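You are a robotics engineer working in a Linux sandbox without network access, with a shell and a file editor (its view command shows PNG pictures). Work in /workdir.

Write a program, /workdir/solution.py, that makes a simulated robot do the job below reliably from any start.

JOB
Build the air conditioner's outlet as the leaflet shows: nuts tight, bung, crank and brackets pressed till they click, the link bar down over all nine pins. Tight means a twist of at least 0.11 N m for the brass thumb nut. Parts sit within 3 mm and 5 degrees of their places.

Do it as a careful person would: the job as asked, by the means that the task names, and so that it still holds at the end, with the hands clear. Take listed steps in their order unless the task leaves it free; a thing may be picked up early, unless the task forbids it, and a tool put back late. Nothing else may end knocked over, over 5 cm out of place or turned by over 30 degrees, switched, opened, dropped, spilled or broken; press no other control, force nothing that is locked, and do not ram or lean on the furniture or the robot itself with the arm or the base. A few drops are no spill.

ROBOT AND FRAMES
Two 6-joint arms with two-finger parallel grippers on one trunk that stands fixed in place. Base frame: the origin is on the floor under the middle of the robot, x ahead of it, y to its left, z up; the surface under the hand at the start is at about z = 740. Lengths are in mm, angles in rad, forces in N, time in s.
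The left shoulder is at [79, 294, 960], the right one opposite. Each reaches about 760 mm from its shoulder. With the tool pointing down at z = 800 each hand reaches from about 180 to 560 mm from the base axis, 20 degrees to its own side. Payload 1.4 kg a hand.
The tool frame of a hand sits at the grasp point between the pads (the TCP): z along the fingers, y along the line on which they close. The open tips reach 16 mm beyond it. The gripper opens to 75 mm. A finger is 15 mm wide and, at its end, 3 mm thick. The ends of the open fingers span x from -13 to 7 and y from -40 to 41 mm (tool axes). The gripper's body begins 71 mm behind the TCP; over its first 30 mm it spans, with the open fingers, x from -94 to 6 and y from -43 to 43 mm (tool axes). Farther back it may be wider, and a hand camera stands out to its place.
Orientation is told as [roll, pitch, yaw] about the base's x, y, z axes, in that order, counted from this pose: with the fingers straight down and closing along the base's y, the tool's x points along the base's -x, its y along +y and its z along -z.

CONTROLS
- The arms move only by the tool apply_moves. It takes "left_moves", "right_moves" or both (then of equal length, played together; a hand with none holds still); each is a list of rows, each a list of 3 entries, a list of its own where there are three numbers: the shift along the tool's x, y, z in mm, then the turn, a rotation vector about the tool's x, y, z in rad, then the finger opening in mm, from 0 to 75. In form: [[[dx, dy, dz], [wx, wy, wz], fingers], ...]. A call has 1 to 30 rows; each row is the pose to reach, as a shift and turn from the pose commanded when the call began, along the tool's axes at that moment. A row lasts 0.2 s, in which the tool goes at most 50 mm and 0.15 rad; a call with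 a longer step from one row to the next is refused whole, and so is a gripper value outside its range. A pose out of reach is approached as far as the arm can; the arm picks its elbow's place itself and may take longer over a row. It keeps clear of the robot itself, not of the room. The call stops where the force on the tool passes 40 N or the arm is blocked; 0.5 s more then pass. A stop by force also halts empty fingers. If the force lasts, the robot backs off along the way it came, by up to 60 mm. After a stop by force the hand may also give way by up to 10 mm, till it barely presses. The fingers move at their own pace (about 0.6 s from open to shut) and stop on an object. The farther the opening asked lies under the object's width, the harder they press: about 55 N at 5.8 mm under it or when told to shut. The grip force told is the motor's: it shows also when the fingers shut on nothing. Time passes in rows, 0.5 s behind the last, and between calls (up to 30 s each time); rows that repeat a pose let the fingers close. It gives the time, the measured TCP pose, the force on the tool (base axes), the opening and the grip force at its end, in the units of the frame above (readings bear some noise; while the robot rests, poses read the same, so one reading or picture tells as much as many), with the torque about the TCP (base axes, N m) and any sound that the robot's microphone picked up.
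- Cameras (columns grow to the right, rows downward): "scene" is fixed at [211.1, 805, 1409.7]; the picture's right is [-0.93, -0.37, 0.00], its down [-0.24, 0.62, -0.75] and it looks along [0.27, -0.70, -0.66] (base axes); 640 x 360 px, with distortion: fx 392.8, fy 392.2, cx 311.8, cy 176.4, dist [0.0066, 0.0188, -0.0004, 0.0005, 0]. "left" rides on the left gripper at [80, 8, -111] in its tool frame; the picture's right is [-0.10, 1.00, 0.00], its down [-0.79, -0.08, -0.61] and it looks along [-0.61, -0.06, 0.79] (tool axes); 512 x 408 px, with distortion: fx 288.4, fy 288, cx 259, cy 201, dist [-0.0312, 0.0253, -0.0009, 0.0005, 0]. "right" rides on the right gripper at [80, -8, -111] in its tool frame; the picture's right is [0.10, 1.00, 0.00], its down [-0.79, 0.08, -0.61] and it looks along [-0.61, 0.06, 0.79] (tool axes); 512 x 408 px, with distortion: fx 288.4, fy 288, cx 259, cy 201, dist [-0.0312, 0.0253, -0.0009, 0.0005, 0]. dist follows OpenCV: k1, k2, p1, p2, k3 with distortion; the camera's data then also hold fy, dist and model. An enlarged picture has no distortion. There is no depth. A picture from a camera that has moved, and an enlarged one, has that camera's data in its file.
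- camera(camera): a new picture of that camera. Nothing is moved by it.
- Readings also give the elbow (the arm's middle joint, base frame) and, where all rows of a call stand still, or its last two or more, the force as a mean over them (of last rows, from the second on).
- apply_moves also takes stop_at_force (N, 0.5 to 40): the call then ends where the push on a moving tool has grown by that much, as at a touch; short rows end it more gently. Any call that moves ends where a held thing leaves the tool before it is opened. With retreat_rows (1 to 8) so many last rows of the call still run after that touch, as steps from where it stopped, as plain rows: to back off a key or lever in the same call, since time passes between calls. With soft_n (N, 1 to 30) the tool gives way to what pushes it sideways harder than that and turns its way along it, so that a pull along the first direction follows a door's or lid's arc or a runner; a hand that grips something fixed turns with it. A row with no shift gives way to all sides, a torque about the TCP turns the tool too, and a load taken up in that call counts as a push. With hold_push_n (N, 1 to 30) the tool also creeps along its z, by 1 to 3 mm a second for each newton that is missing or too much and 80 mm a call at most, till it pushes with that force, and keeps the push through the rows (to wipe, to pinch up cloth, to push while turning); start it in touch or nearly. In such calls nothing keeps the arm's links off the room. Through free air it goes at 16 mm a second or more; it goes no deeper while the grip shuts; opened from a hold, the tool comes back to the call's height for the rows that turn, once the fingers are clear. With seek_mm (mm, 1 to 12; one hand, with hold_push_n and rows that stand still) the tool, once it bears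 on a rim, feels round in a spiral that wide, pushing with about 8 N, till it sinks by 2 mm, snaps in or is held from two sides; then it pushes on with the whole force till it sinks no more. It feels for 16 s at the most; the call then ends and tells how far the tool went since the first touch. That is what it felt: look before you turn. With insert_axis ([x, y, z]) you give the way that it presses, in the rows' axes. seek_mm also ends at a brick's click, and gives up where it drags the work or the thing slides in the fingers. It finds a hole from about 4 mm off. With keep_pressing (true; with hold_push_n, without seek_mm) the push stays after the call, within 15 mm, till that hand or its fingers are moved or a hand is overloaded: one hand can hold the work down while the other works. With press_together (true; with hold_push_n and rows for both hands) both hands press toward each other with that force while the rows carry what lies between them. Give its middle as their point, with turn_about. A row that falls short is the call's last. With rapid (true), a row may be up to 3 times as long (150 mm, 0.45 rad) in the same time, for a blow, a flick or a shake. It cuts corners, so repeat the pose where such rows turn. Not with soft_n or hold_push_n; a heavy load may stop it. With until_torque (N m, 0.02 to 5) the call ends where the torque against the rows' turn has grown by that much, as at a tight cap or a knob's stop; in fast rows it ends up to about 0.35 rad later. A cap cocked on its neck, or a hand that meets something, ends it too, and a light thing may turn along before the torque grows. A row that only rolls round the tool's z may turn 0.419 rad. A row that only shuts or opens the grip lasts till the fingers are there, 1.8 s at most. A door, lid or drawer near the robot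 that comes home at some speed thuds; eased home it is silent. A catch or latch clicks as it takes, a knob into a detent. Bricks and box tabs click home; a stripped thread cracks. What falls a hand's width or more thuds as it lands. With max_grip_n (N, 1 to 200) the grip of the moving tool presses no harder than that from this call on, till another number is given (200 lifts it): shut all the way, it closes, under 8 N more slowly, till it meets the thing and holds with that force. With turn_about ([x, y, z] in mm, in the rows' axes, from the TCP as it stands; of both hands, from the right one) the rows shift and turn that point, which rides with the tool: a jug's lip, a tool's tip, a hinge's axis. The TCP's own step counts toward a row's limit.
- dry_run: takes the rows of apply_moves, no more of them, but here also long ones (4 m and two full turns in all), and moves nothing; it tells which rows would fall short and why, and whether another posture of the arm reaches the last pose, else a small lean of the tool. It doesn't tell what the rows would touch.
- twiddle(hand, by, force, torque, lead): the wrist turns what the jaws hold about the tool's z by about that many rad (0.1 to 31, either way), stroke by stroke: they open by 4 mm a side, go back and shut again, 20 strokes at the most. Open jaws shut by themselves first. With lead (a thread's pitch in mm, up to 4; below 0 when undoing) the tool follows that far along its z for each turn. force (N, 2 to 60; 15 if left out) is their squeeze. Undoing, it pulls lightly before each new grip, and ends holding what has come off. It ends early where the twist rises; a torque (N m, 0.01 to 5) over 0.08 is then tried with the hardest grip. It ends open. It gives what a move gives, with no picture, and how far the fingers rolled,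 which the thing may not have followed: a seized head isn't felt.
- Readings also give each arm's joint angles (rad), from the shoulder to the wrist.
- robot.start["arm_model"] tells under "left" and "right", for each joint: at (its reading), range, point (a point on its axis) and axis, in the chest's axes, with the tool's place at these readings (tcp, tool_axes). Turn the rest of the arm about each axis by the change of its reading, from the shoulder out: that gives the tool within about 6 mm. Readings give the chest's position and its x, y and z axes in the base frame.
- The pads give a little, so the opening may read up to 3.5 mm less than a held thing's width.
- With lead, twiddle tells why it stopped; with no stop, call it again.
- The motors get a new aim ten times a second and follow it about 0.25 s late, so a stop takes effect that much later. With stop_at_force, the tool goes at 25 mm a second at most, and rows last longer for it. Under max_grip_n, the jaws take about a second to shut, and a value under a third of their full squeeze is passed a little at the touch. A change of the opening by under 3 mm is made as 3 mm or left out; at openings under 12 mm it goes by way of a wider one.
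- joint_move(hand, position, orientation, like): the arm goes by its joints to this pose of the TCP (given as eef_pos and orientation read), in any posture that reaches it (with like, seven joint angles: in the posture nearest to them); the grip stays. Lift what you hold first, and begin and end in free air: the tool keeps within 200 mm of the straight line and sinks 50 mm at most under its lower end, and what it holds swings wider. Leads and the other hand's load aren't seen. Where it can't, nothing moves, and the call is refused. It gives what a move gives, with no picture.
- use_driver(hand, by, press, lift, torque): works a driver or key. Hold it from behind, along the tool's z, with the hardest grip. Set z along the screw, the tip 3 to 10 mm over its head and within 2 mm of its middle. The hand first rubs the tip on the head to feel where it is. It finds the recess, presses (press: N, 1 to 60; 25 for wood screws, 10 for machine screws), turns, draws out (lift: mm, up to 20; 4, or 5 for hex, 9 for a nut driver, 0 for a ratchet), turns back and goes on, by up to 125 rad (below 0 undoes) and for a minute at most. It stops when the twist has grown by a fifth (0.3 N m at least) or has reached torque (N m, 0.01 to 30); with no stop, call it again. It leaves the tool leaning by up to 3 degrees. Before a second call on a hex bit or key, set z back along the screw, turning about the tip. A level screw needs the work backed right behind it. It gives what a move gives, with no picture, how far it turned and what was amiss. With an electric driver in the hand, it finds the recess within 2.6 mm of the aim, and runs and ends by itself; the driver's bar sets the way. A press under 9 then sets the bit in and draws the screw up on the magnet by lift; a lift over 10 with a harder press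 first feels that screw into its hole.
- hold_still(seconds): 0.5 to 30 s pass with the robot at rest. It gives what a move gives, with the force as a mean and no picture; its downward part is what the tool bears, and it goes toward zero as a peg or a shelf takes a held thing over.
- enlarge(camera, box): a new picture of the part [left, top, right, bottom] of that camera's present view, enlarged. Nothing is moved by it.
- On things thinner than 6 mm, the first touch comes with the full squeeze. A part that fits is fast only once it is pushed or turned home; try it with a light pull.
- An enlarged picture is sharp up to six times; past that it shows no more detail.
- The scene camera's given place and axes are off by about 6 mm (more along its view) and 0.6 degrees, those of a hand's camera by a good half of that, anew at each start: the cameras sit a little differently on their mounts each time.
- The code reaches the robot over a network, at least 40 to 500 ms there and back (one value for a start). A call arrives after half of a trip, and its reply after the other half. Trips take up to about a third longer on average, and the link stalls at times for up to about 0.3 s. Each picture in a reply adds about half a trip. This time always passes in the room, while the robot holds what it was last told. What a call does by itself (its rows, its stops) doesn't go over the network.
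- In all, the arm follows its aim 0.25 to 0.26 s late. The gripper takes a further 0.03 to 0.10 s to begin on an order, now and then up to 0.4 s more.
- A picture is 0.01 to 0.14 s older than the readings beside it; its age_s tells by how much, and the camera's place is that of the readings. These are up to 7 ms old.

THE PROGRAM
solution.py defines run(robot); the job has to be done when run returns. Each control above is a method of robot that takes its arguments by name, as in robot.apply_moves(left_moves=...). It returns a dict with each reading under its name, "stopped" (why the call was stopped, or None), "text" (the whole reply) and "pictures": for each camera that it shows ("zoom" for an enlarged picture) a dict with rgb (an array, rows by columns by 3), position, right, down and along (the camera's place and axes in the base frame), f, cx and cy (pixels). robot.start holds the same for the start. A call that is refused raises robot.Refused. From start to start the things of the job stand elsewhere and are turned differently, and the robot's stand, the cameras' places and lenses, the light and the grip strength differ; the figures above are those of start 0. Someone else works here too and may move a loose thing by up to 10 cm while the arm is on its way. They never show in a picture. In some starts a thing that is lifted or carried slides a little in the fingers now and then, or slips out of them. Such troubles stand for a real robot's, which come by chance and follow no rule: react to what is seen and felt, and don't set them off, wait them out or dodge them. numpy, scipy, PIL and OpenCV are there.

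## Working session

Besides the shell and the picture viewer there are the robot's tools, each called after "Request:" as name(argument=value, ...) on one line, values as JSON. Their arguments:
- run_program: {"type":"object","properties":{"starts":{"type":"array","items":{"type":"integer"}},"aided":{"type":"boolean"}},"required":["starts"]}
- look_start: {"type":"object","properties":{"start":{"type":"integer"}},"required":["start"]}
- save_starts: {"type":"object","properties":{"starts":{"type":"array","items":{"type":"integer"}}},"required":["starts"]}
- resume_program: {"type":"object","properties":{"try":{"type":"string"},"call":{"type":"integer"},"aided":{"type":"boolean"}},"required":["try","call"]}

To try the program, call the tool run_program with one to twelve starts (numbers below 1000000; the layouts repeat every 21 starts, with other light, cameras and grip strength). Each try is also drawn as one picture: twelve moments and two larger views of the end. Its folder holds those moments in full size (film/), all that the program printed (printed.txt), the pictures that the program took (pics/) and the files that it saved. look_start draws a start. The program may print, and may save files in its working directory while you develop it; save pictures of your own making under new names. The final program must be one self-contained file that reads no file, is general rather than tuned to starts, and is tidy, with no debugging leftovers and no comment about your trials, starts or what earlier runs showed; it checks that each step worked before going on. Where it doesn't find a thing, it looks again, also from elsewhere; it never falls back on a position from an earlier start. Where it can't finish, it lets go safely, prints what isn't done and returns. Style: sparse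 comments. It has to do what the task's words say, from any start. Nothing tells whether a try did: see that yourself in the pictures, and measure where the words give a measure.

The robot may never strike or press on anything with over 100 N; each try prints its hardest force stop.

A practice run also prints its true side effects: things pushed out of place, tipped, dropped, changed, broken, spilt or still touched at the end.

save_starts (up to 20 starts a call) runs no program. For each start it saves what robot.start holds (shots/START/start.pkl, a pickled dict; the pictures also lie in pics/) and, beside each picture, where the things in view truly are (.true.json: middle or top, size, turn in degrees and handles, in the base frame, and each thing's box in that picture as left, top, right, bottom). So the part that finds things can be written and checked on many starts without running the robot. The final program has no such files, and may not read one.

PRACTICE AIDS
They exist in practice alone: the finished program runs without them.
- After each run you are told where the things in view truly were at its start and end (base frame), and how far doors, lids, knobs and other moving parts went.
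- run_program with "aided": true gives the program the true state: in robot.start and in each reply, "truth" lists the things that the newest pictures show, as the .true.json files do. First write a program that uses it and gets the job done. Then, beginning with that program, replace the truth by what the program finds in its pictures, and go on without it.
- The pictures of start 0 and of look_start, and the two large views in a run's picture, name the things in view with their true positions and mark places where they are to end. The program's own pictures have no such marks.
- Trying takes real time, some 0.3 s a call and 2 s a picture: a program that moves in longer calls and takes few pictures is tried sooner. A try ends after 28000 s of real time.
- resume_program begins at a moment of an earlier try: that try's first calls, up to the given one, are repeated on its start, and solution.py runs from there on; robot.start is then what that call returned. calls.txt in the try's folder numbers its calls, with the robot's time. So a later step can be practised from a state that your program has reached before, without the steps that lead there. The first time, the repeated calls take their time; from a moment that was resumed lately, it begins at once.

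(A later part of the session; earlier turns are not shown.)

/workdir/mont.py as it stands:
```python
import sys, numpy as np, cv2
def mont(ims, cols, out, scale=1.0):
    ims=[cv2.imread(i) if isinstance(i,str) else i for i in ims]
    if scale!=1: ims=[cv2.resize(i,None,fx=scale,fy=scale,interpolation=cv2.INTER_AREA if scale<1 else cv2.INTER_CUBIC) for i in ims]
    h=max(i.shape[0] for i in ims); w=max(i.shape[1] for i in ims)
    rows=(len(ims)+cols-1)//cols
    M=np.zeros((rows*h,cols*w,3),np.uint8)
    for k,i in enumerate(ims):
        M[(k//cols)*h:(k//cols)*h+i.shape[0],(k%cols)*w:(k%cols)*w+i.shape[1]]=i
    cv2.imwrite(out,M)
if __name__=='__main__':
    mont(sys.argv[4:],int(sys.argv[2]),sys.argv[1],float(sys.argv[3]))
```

Request:
run_program(starts=[0], aided=true)

```text
start 0: the program ran to its end; ended at 81 s after 70 calls; force stops 0; side effects: none; picture: runs/005_start0/film.png
truly, at the start (base frame, mm): air outlet base middle [519.0, 47.0, 759.0], turned -87.0 degrees; vane middle [681.0, 448.0, 774.0], turned 61.0 degrees; vane middle [334.0, 307.0, 778.0], turned -87.0 degrees; vane middle [277.0, 450.0, 774.0], turned 156.0 degrees; vane middle [384.0, 417.0, 774.0], turned -97.0 degrees; vane middle [476.0, 422.0, 774.0], turned 94.0 degrees; vane middle [270.0, 368.0, 774.0], turned 17.0 degrees; vane middle [572.0, 362.0, 778.0], turned -87.0 degrees; vane middle [730.0, 205.0, 774.0], turned 142.0 degrees; swing motor middle [297.0, -333.0, 755.0], turned -46.0 degrees; link bar middle [306.0, 65.0, 763.0], turned -94.0 degrees; louvre middle [378.0, 60.0, 763.0], turned -94.0 degrees; drain bung middle [480.0, -325.0, 749.0], turned 137.0 degrees; brass thumb nut middle [250.0, 75.0, 747.0], turned -150.0 degrees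; brass thumb nut middle [623.0, -145.0, 747.0], turned 91.0 degrees; louvre bracket middle [627.0, -97.0, 746.0], turned -72.0 degrees
truly, at the end (base frame, mm): air outlet base middle [519.0, 47.0, 759.0], turned -87.0 degrees; vane middle [681.0, 448.0, 774.0], turned 61.0 degrees; vane middle [334.0, 307.0, 778.0], turned -87.0 degrees; vane middle [277.0, 450.0, 774.0], turned 156.0 degrees; vane middle [384.0, 417.0, 774.0], turned -97.0 degrees; vane middle [476.0, 422.0, 774.0], turned 94.0 degrees; vane middle [270.0, 368.0, 774.0], turned 17.0 degrees; vane middle [572.0, 362.0, 778.0], turned -87.0 degrees; vane middle [730.0, 205.0, 774.0], turned 142.0 degrees; swing motor middle [297.0, -333.0, 755.0], turned -46.0 degrees; link bar middle [306.0, 65.0, 763.0], turned -94.0 degrees; louvre middle [378.0, 60.0, 763.0], turned -94.0 degrees; drain bung middle [480.0, -325.0, 749.0], turned 137.0 degrees; brass thumb nut middle [250.0, 75.0, 747.0], turned -150.0 degrees; brass thumb nut middle [623.0, -145.0, 747.0], turned 91.0 degrees; louvre bracket middle [607.0, -339.0, 746.0], turned 165.0 degrees
go left [480.  80. 930.] 5 t 1.9 None err [-1.8  3.3  3.6] [-2.8, 2.0, -1.4] 75.1 0.0 
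go left [380. 200. 930.] 5 t 9.2 None err [ 0.5 -3.6  0.1] [1.3, -0.3, 0.5] 75.1 0.2 
go left [503. 196. 865.] 4 t 11.1 None err [-0.8 -2.   0.7] [-6.7, 2.0, -1.7] 75.1 0.0 
go left [510. 110. 865.] 3 t 13.5 None err [21.3 24.3 -0.3] [-8.8, 3.5, -3.0] 75.1 0.1 
unreachable [525, 20, 755] [517.51372282  31.71228759 865.03064487] None
go left [298. 206. 870.] 7 t 17.2 None err [-14.4   3.7  -1.4] [2.8, -0.8, 0.8] 75.1 0.0 
go left [301. 110. 870.] 3 t 20.0 None err [-1.   4.6 -0.1] [-1.6, 0.9, 0.0] 75.1 0.0 
go left [369. 230. 870.] 4 t 22.9 None err [-19.4  14.   -2.2] [-2.4, 0.6, -0.1] 75.1 0.0 
go left [324. 425. 882.] 6 t 26.2 None err [-48.5   7.    0.3] [-0.3, 1.0, -0.8] 75.1 0.0 
go left [356. 363. 882.] 10 t 30.3 None err [-38.9  10.8  -0.8] [1.3, 2.1, 1.6] 75.1 0.1 
go left [361. 473. 882.] 18 t 36.1 None err [-52.8  11.1  -2.4] [2.8, 0.8, -0.8] 75.1 0.0 
go left [274. 315. 882.] 9 t 40.0 None err [-29.2   0.1  -1.9] [2.0, -0.8, 0.4] 75.1 0.0 
go left [300. 400. 950.] 4 t 42.9 None err [-42.8   4.    0. ] [-1.0, -0.8, -1.6] 75.1 0.0 
go right [ 522. -106.  847.] 13 t 46.3 None err [  3.9 -24.2   6.9] [-6.4, -2.9, -0.6] 75.1 0.0 
go right [ 528. -106.  847.] 7 t 49.8 None err [-11.5 -28.8   9.5] [-3.6, -1.5, -0.2] 75.1 0.1 
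go right [ 292. -338.  847.] 10 t 54.0 None err [-19.8 -25.3   5.5] [2.0, -0.3, -0.5] 75.1 0.2 
go right [ 299. -340.  847.] 9 t 57.9 None err [-18.9 -24.7   5.6] [1.6, -0.9, -0.8] 75.1 0.1 
go right [ 425. -320.  842.] 9 t 61.8 None err [-17.5 -26.1   7.2] [-1.9, 0.0, 1.4] 75.1 0.1 
go right [ 482. -332.  842.] 9 t 65.7 None err [-17.6 -29.4   5.6] [3.8, -0.5, -1.2] 75.1 0.0 
go right [ 600. -135.  837.] 7 t 69.3 None err [-12.2 -31.9  11.5] [-7.2, -1.7, -0.6] 75.1 0.0 
go right [ 579. -344.  837.] 7 t 72.9 None err [-17.6 -32.    7.5] [6.1, -1.4, 0.7] 75.1 0.0 
unreachable [607, -339, 750] [ 609.18108418 -345.62225139  841.61142446] None
go right [ 299. -107.  852.] 11 t 77.2 None err [-13.5 -25.    6.7] [1.4, 1.2, -1.4] 75.1 0.1 
go right [ 369. -137.  852.] 3 t 79.9 None err [-11.7 -28.6   7.7] [-3.0, -0.8, -0.4] 75.1 0.0
```

```bash
cd /workdir; ls runs/005_start0 runs/005_start0/pics | grep -v json | tr '\n' ' '; P=runs/005_start0/pics; python3 mont.py v/a.png 4 0.95 $P/00[2-9]*png $P/01[01]*png;  python3 mont.py v/b.png 4 0.95 $(ls $P/*png | tail -n +14 | head -18); python3 mont.py v/c.png 4 0.95 $(ls $P/*png | tail -n +32)
```

```text
runs/005_start0: calls.txt film film.png log.pkl pics printed.txt solution.py  runs/005_start0/pics: 000_left.png 000_right.png 000_scene.png 002_left.png 003_zoom.png 004_zoom.png 005_zoom.png 006_zoom.png 007_zoom.png 008_zoom.png 010_zoom.png 011_zoom.png 012_zoom.png 016_left.png 017_zoom.png 019_left.png 020_zoom.png 023_left.png 024_zoom.png 026_left.png 027_zoom.png 030_left.png 031_zoom.png 033_left.png 034_zoom.png 037_left.png 038_zoom.png 041_left.png 042_zoom.png 044_left.png 045_zoom.png 049_right.png 050_zoom.png 053_right.png 054_zoom.png 056_right.png 057_zoom.png 060_right.png 061_zoom.png 064_right.png 065_zoom.png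 067_right.png 068_zoom.png 071_right.png 072_zoom.png 074_right.png 075_zoom.png 078_right.png 079_zoom.png 081_right.png 082_zoom.png 
```

View /workdir/v/a.png

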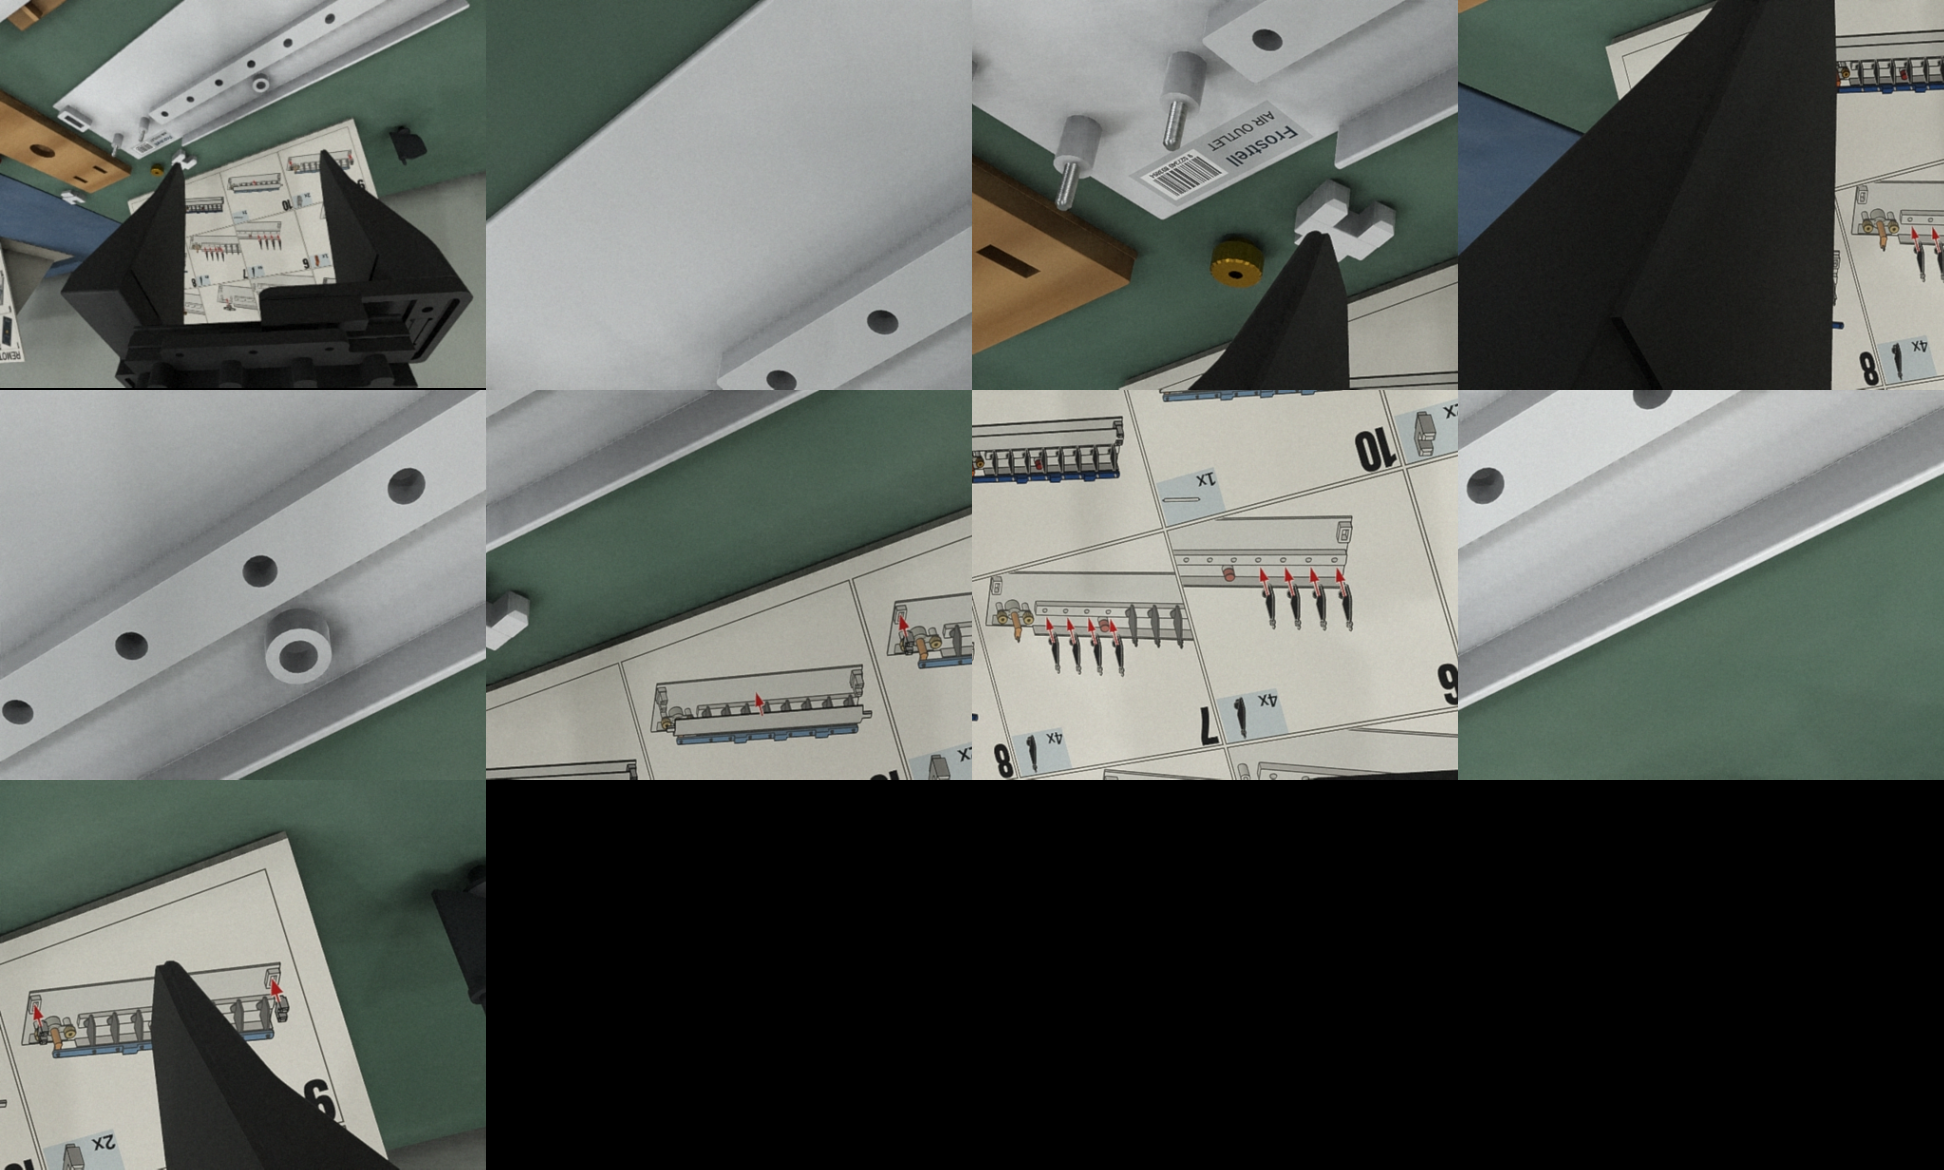

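View /workdir/v/b.png

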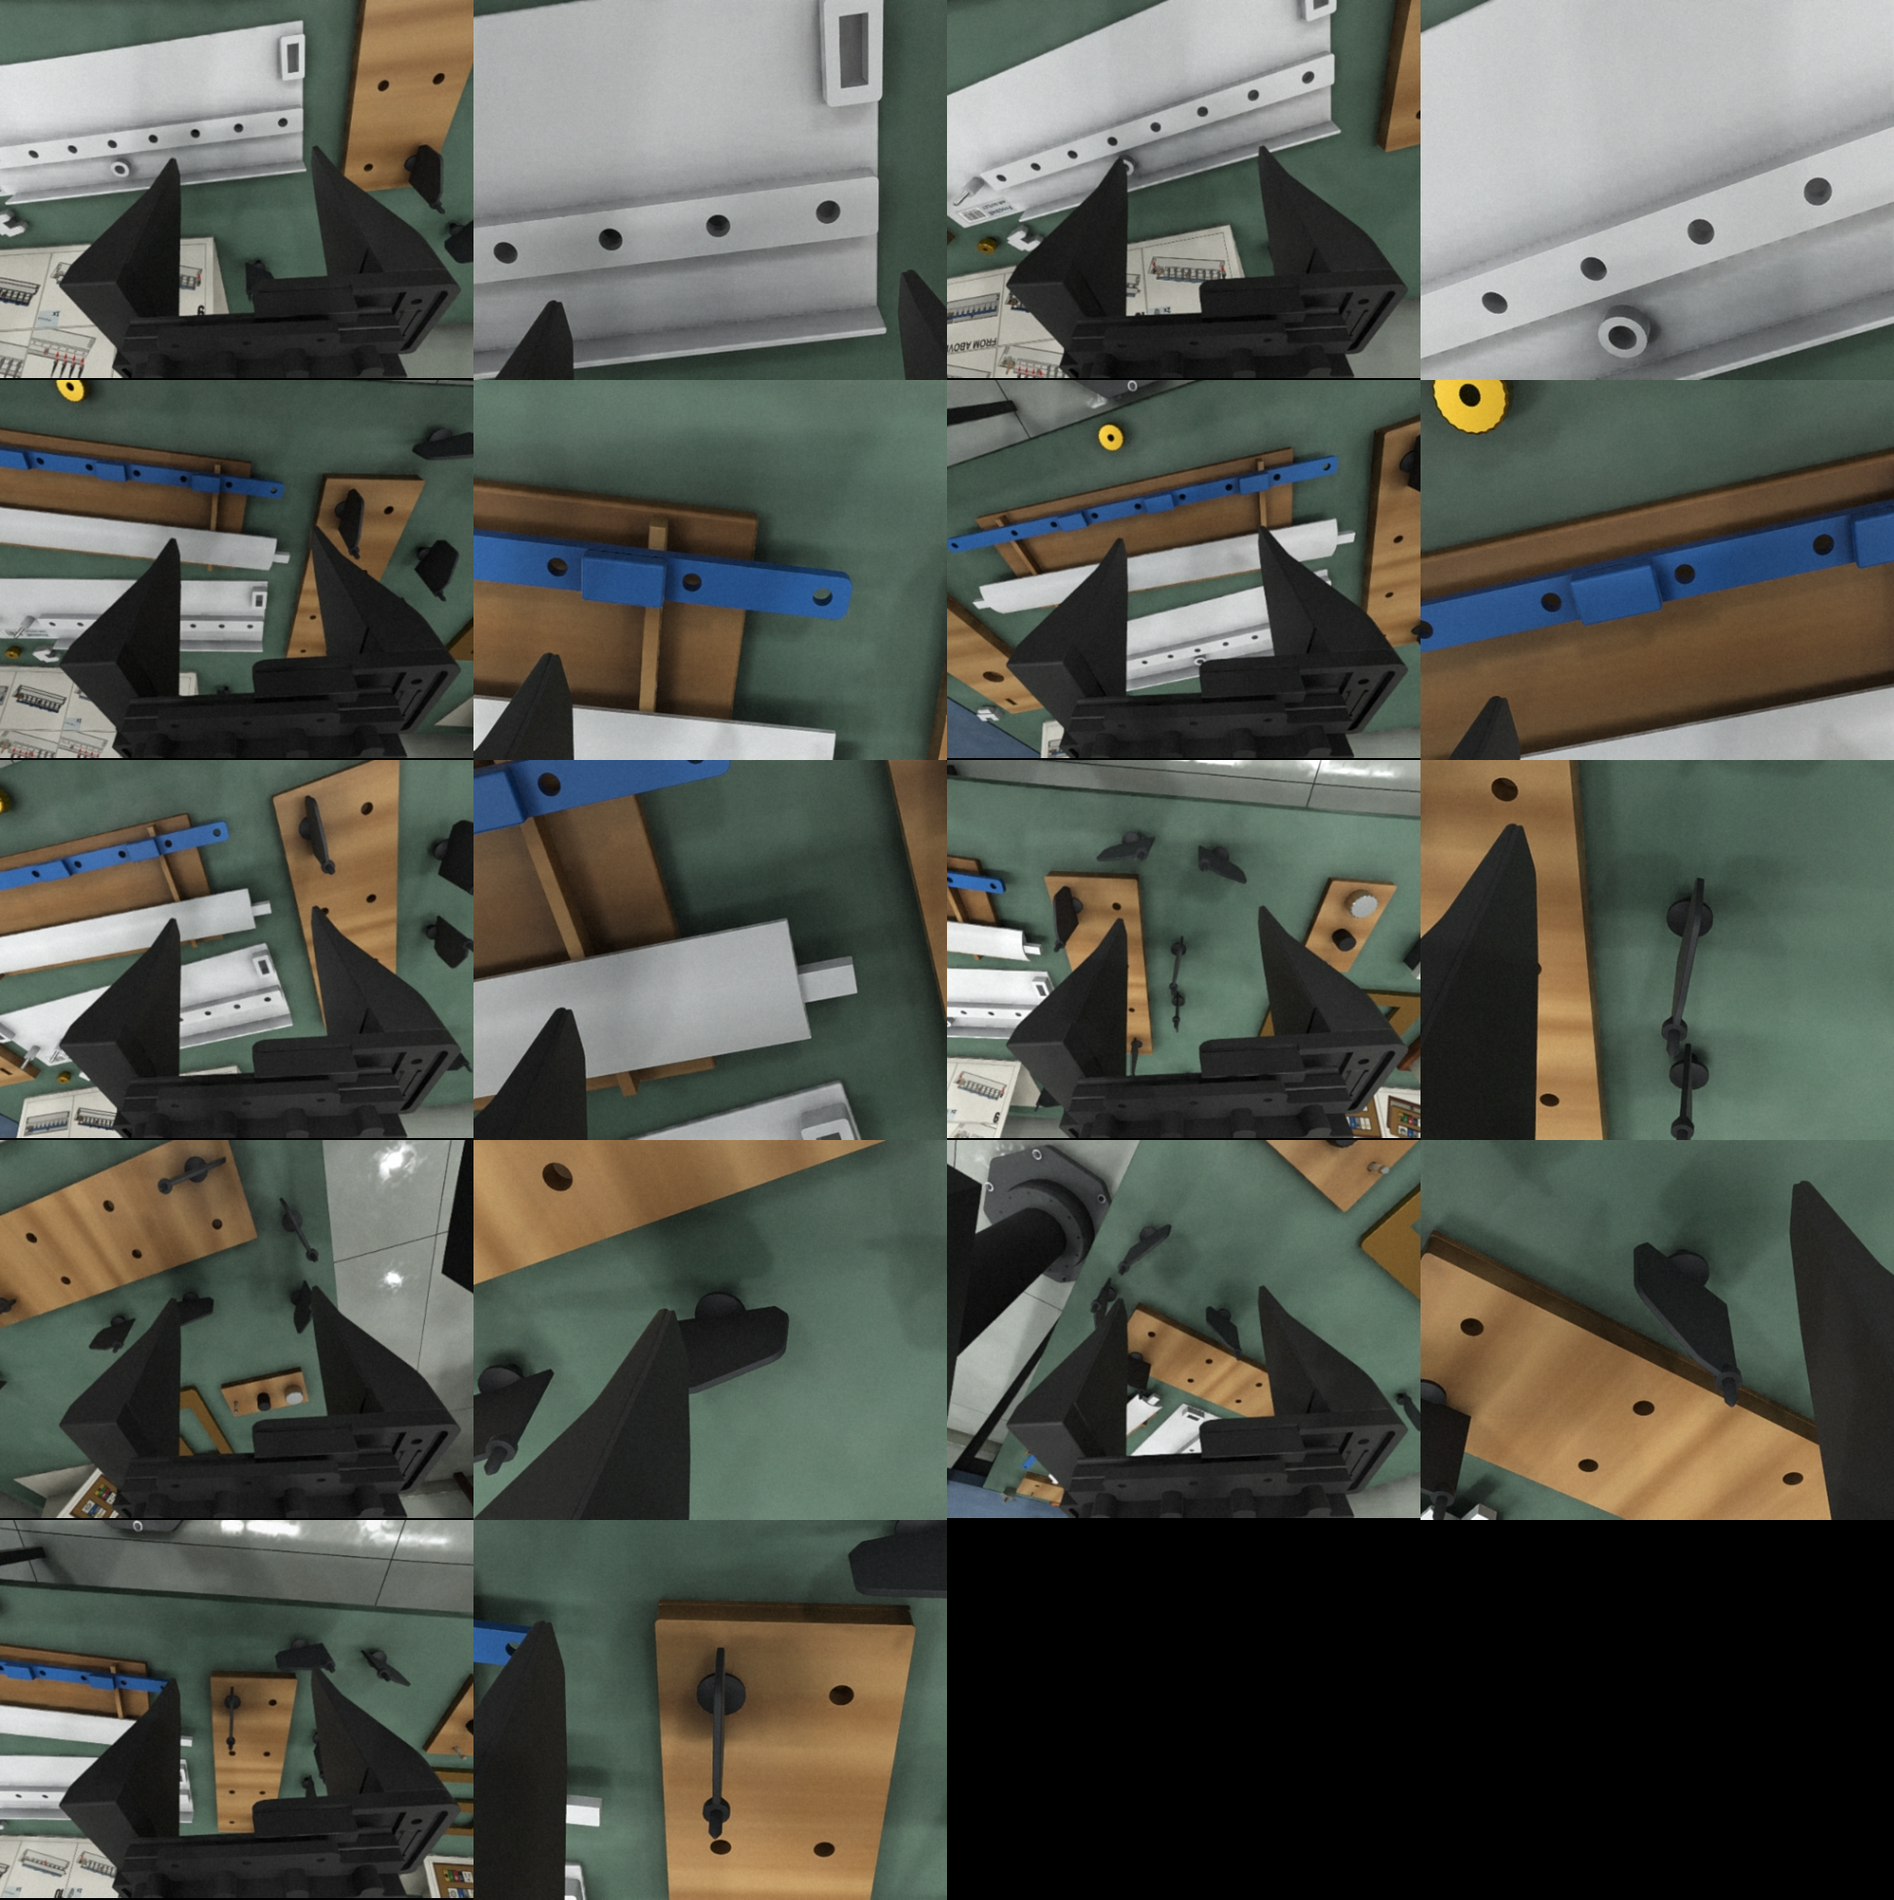

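View /workdir/v/c.png

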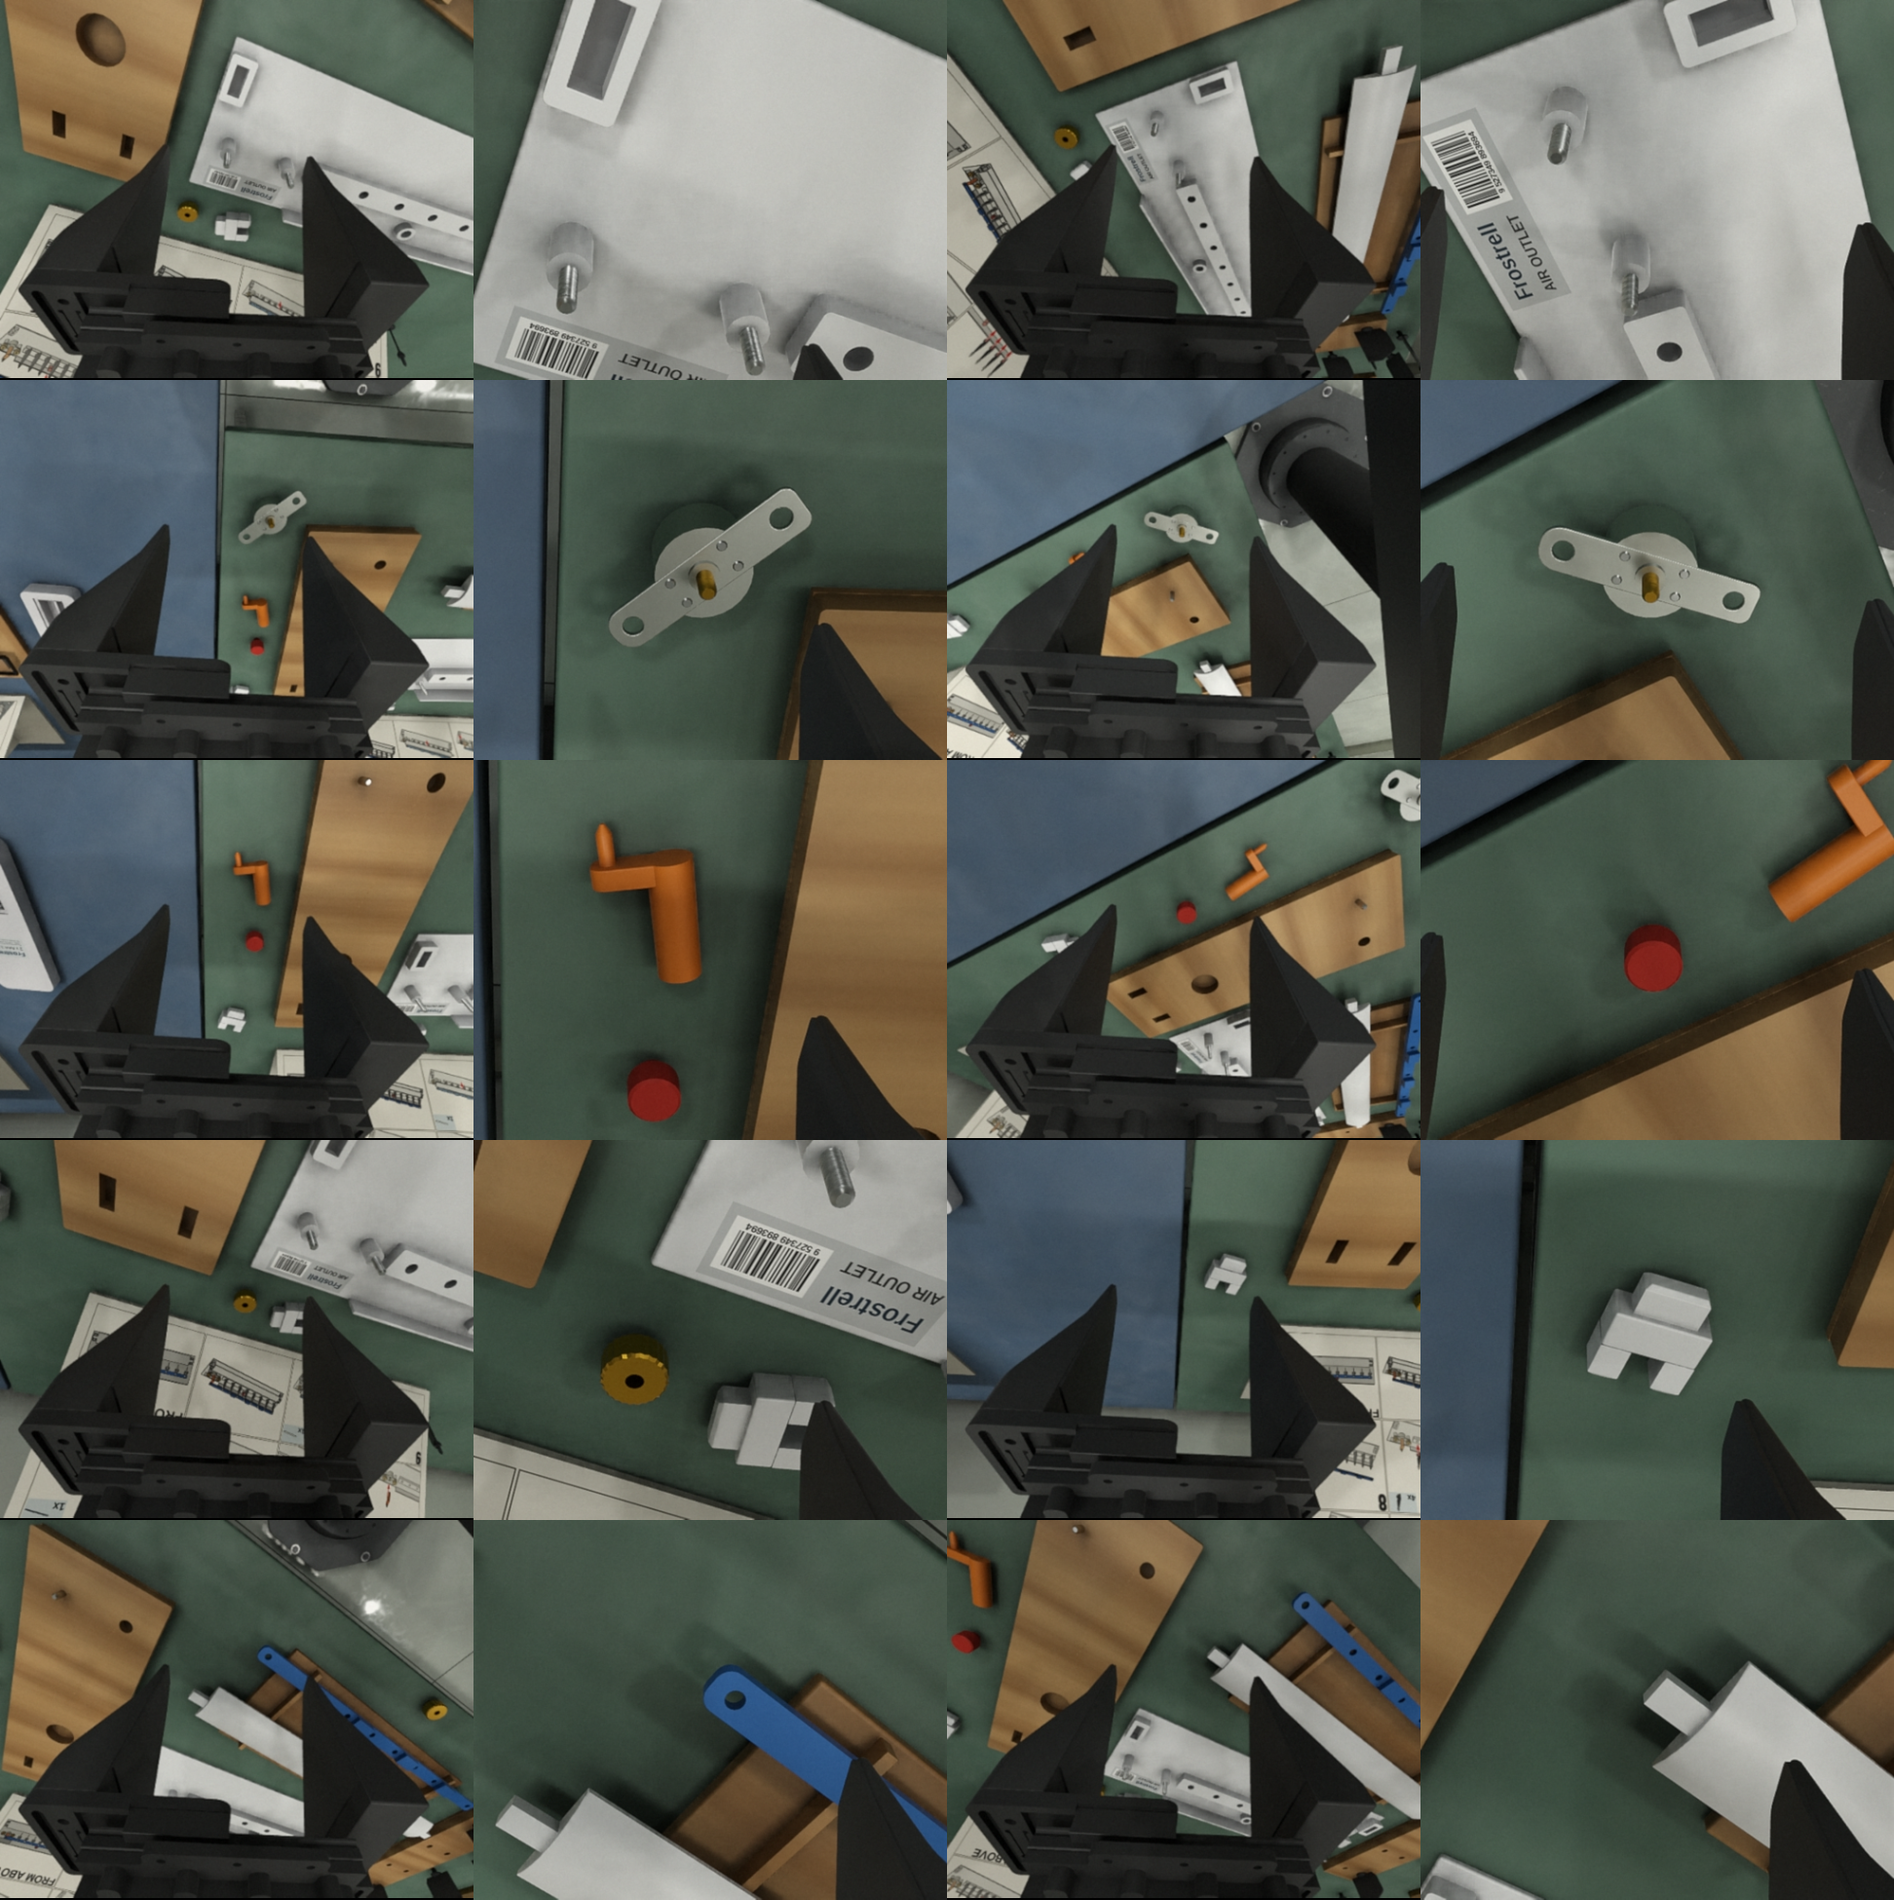

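```bash
cd /workdir; python3 - <<'E'
import pickle,numpy as np
from scipy.spatial.transform import Rotation as Rot
np.set_printoptions(precision=3,suppress=True)
for h in('left','right'):
  A=[]
  for s in range(20):
    m=pickle.load(open(f'shots/{s}/start.pkl','rb'))['arm_model'][h]
    P=np.array(m['point']);ax=np.array(m['axis']);q=np.array(m['at']);t=np.array(m['tcp']);T=np.array(m['tool_axes'])
    q0=np.array([0,0,0,0,0,np.pi/2,0])
    pts=np.vstack([P,t]);vec=np.vstack([ax,T])
    for j in [0,1,3,4,5,6]:
        R=Rot.from_rotvec(vec[j]/np.linalg.norm(vec[j])*(q0[j]-q[j])).as_matrix()
        pts[j+1:]=(pts[j+1:]-pts[j])@R.T+pts[j]; vec[j+1:]=vec[j+1:]@R.T
    A.append(np.vstack([pts,vec]))
  A=np.array(A);print(h);print(np.hstack([A.mean(0),A.std(0)]))
E
```

```text
left
[[ 60.    300.    -40.9     0.      0.      0.   ]
 [ 79.993 299.963  -0.      0.028   0.025   0.   ]
 [ 79.993 299.963  -0.      0.028   0.025   0.   ]
 [ 80.011 299.981 263.998   0.027   0.024   0.028]
 [ 20.005 299.975 508.983   0.069   0.034   0.047]
 [-19.489 300.007 582.993   0.063   0.033   0.053]
 [ 20.006 299.998 618.284   0.076   0.027   0.047]
 [ 63.996 300.013 749.297   0.072   0.035   0.059]
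 [  0.      0.     -1.      0.      0.      0.   ]
 [  0.      1.      0.      0.      0.      0.   ]
 [  0.      0.      0.      0.      0.      0.   ]
 [  0.      1.      0.      0.      0.      0.   ]
 [  0.      1.     -0.      0.      0.      0.   ]
 [ -1.      0.      0.      0.      0.      0.   ]
 [ -0.      0.     -1.      0.      0.      0.   ]
 [  1.      0.     -0.      0.      0.      0.   ]
 [ -0.      1.      0.      0.      0.      0.   ]
 [  0.     -0.      1.      0.      0.      0.   ]]
right
[[  60.    -300.     -40.9      0.       0.       0.   ]
 [  79.995 -299.98    -0.       0.033    0.026    0.   ]
 [  79.995 -299.98    -0.       0.033    0.026    0.   ]
 [  79.997 -299.975  264.       0.037    0.025    0.03 ]
 [  19.993 -299.975  509.007    0.047    0.04     0.046]
 [ -19.51  -300.001  583.012    0.065    0.035    0.05 ]
 [  19.991 -300.003  618.303    0.061    0.028    0.056]
 [  64.014 -299.995  749.305    0.064    0.042    0.055]
 [   0.       0.       1.       0.       0.       0.   ]
 [   0.       1.       0.       0.       0.       0.   ]
 [   0.       0.       0.       0.       0.       0.   ]
 [   0.       1.      -0.       0.       0.       0.   ]
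 [   0.       1.      -0.       0.       0.       0.   ]
 [   1.      -0.      -0.       0.       0.       0.   ]
 [   0.      -0.       1.       0.       0.       0.   ]
 [   1.       0.      -0.       0.       0.       0.   ]
 [  -0.       1.       0.       0.       0.       0.   ]
 [   0.      -0.       1.       0.       0.       0.   ]]
```

```bash
cd /workdir
cat > src/kin.py <<'E'
import math
import numpy as np
import cv2
from scipy.spatial.transform import Rotation

DEG = math.pi / 180
TABLE = 740.0
UP = np.array([0.0, 0.0, 1.0])
SIDE = {'left': 1.0, 'right': -1.0}


# ---------------------------------------------------------------- poses

def vec(*a):
    return np.array(a, float)


def unit(v):
    return v / max(np.linalg.norm(v), 1e-12)


def wrap(a, period=2 * math.pi):
    return (a + period / 2) % period - period / 2


def pose(p=(0, 0, 0), R=None):
    T = np.eye(4)
    T[:3, 3] = p
    if R is not None:
        T[:3, :3] = R
    return T


def shift(x=0.0, y=0.0, z=0.0):
    return pose((x, y, z))


def rot_x(a):
    c, s = math.cos(a), math.sin(a)
    return np.array([[1, 0, 0, 0], [0, c, -s, 0], [0, s, c, 0], [0, 0, 0, 1.0]])


def rot_y(a):
    c, s = math.cos(a), math.sin(a)
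    return np.array([[c, 0, s, 0], [0, 1, 0, 0], [-s, 0, c, 0], [0, 0, 0, 1.0]])


def rot_z(a):
    c, s = math.cos(a), math.sin(a)
    return np.array([[c, -s, 0, 0], [s, c, 0, 0], [0, 0, 1, 0], [0, 0, 0, 1.0]])


def inv(T):
    return pose(-T[:3, :3].T @ T[:3, 3], T[:3, :3].T)


def apply(T, pts):
    return np.asarray(pts, float) @ T[:3, :3].T + T[:3, 3]


def exp(x):
    return pose(x[:3], cv2.Rodrigues(np.array(x[3:6], float))[0])


def log(T):
    return np.concatenate([T[:3, 3], Rotation.from_matrix(T[:3, :3]).as_rotvec()])


def gap(A, B):
    d = log(inv(A) @ B)
    return np.linalg.norm(d[:3]), np.linalg.norm(d[3:])


def heading(T):
    return math.atan2(T[1, 0], T[0, 0])


def raised(T, dz):
    return shift(z=dz) @ T


DOWN = rot_y(math.pi)


# ---------------------------------------------------------------- kinematics

Q_LOW = vec(-2.58, -1.536, 0.24, -1.536, -1.536, -2.059)
Q_HIGH = vec(2.58, 2.059, 3.054, 1.536, 1.536, 2.059)
UPPER, FORE, BEND = 264.0, math.hypot(245, 60), math.atan2(60, 245)


def root(hand):
    return vec(60, 300 * SIDE[hand], 960)


def frames(hand, q):
    a = pose(root(hand)) @ rot_z(q[0])
    b = a @ shift(x=20) @ rot_y(q[1])
    c = b @ shift(z=UPPER) @ rot_y(q[2])
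    d = c @ shift(-60, 0, 245) @ rot_y(q[3])
    e = d @ shift(z=74) @ rot_x(q[4])
    f = e @ rot_z(q[5])
    return a, b, c, d, e, f, f @ shift(44, 0, 166.3)


def forward(hand, q):
    return frames(hand, q)[-1]


def joints(hand, T):
    """Joint angles that give the tool pose T, or None where it is too far."""
    w = T[:3, 3] - 166.3 * T[:3, 2] - 44 * T[:3, 0] - root(hand)
    q1 = math.atan2(w[1], w[0])
    R = (rot_z(-q1) @ T)[:3, :3]
    q5 = -math.asin(min(1, max(-1, R[1, 2])))
    pitch = math.atan2(R[0, 2], R[2, 2]) % (2 * math.pi)
    r = math.hypot(w[0], w[1]) - 20 - 74 * math.sin(pitch)
    z = w[2] - 74 * math.cos(pitch)
    c = (r * r + z * z - UPPER ** 2 - FORE ** 2) / (2 * UPPER * FORE)
    if abs(c) > 1:
        return None
    e = math.acos(c)
    q2 = math.atan2(r, z) - math.atan2(FORE * math.sin(e), UPPER + FORE * math.cos(e))
    W = (rot_x(-q5) @ rot_y(-pitch))[:3, :3] @ R
    return vec(q1, q2, e + BEND, pitch - q2 - e - BEND, q5, math.atan2(W[1, 0], W[0, 0]))


def slack(hand, T):
    """How far (rad) the pose is from the nearest joint limit or the stretched arm."""
    q = joints(hand, T)
    if q is None:
        return -1.0
    room = np.minimum(q - Q_LOW, Q_HIGH - q)
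    room[2] = 0.5 * (room[2] - 0.2)
    return float(room.min())


def read_joints(hand, reply):
    a = reply[hand + '_joint angles']
    s = -SIDE[hand]
    return vec(s * a[0], a[1], a[3], a[4], s * (a[5] - math.pi / 2), s * a[6])


def read_pose(hand, reply):
    R = Rotation.from_euler('xyz', reply[hand + '_orientation']).as_matrix()
    return pose(reply[hand + '_eef_pos'], R) @ DOWN
E
cat > src/xl.py <<'E'
import pickle, time
def campose(P): return pose(P['position'], Rotation.from_matrix(np.array([P['right'],P['down'],P['along']]).T).as_matrix())
def tool(p,yaw=0,pitch=0,roll=0): return pose(p)@rot_z(yaw*DEG)@rot_y(-pitch*DEG)@rot_x(roll*DEG)@DOWN
class X:
    def __init__(s,robot):
        s.r=robot; st=robot.start; s.last=st; s.log=[]
        s.cmd={h:read_pose(h,st) for h in SIDE}
        s.op={h:min(75,st[h+'_opening']) for h in s.cmd}
        s.mount={h:inv(read_pose(h,st))@campose(st['pictures'][h]) for h in SIDE} if 'left' in st.get('pictures',{}) else None
    def play(s,h,Ts,op=None,quiet=False,**k):
        if op is None: op=s.op[h]
        s.op[h]=op
        while Ts:
            a,Ts=Ts[:22],Ts[22:]
            rows=[[list(d[:3]),list(d[3:]),op] for d in (log(inv(s.cmd[h])@T) for T in a)]
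            r=s.r.apply_moves(**{h+'_moves':rows},**k); s.last=r
            s.cmd[h]=a[-1]; M=read_pose(h,r)
            if not quiet: print('go',h,np.round(a[-1][:3,3]),len(a),'t',r['time'],r['stopped'],'err',np.round(M[:3,3]-a[-1][:3,3],1),round(gap(M,a[-1])[1]/DEG,1),r[h+'_force'],r[h+'_opening'],r[h+'_grip_force'],r.get('sound',''))
            if r['stopped'] or gap(M,a[-1])[0]>12: s.cmd[h]=M; break
        return r
    def go(s,h,T,op=None,hold=2,**k):
        qa=joints(h,s.cmd[h]); qb=joints(h,T)
        if qa is None: qa=read_joints(h,s.last)
        for n in range(1,200):
            Ts=[forward(h,qa+(qb-qa)*(i/n)) for i in range(n+1)]
            if all(g[0]<40 and g[1]<0.135 for g in (gap(a,b) for a,b in zip(Ts,Ts[1:]))): break
        return s.play(h,Ts[1:]+[T]*hold,op,**k)
    def line(s,h,T,op=None,v=30,hold=1,**k):
        A=s.cmd[h]; d=log(inv(A)@T); n=int(max(np.linalg.norm(d[:3])/v,np.linalg.norm(d[3:])/0.12))+1
        return s.play(h,[A@exp(d*(i+1)/n) for i in range(n)]+[T]*hold,op,**k)
    def pic(s,h,box=None,name='',pt=None,k=3):
        if pt is not None:
            c=apply(inv(read_pose(h,s.last)@s.mount[h]),pt); u=259+288.4*c[0]/c[2]; v=201+288*c[1]/c[2]
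            u=np.clip(u,256/k,512-256/k); v=np.clip(v,204/k,408-204/k); box=[u-256/k,v-204/k,u+256/k,v+204/k]
        if box is None: r=s.r.camera(camera=h); P=r['pictures'][h]
        else: r=s.r.enlarge(camera=h,box=box); P=r['pictures']['zoom']
        s.log.append(dict(name=name,hand=h,pic=P,read={k:v for k,v in s.last.items() if k not in('pictures','text')},truth=r.get('truth')))
        return P
    def viewpose(s,h,pt,dist,yaw=0,pitch=0,roll=0,up=15):
        T=tool((0,0,0),yaw,pitch,roll); c=apply(T@s.mount[h],dist*vec(0,-math.sin(up*DEG),math.cos(up*DEG)))
        return pose(np.array(pt)-c)@T
    def view(s,h,*a,**k):
        T=s.viewpose(h,*a,**k)
        if slack(h,T)<0.02: print('unreachable',a,joints(h,T)); return False
        s.go(h,T); return True
    def save(s): pickle.dump(s.log,open('log.pkl','wb'))
E
cat > src/x2.py <<'E'
def run(robot):
    x=X(robot); rng=np.random.default_rng(1)
    tr=[t for t in robot.start['truth'] if t['name']=='air outlet base'][0]
    B=pose(tr['centre'])@rot_z(tr['yaw']*DEG)
    for h in SIDE: x.go(h,tool([280,420*SIDE[h],930],20*SIDE[h]))
    for h in SIDE:
        V=[]
        while len(V)<22:
            pt=apply(B,[rng.uniform(-150,150),rng.uniform(-10,30),-5])
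            T=x.viewpose(h,pt,rng.uniform(190,330),rng.uniform(-130,130),rng.uniform(-30,30),rng.uniform(-25,25),rng.uniform(10,22))
            cam=(T@x.mount[h])[:3,3]
            if slack(h,T)>0.06 and T[2,3]>850 and T[0,3]<B[0,3]+40 and T[1,3]*SIDE[h]>-150 and cam[2]>900 and cam[0]<B[0,3]+60: V.append(T)
        V.sort(key=lambda T:joints(h,T)[5])
        for T in V:
            x.go(h,T); x.pic(h,name='base')
        x.go(h,tool([280,420*SIDE[h],930],20*SIDE[h]))
    x.save()
E
cat src/kin.py src/xl.py src/x2.py > solution.py
python3 - <<'E'
import sys,pickle; sys.path.insert(0,'/workdir/src')
from kin import *
np.set_printoptions(precision=3,suppress=True)
for s in (0,1):
  d=pickle.load(open(f'/workdir/shots/{s}/start.pkl','rb'))
  for h in SIDE: print(read_joints(h,d),joints(h,read_pose(h,d)),gap(forward(h,read_joints(h,d)),read_pose(h,d)))
E
```

```text
[-0.325  0.297  1.581  1.255  0.005 -0.323] [-0.324  0.296  1.583  1.256  0.005 -0.322] (np.float64(0.6063472919254564), np.float64(0.0016491129687417527))
[-0.532  0.429  1.41   1.295  0.007 -0.531] [-0.532  0.43   1.41   1.296  0.007 -0.53 ] (np.float64(0.22792960648280067), np.float64(0.0017013595565387176))
[ 0.672  0.079  1.588  1.468 -0.007  0.67 ] [ 0.672  0.079  1.589  1.468 -0.007  0.67 ] (np.float64(0.3757667366389327), np.float64(0.0010150631813181444))
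[0.532 0.269 1.393 1.477 0.002 0.531] [0.532 0.269 1.394 1.476 0.002 0.53 ] (np.float64(0.1438808814967349), np.float64(0.0013317157596753027))
```

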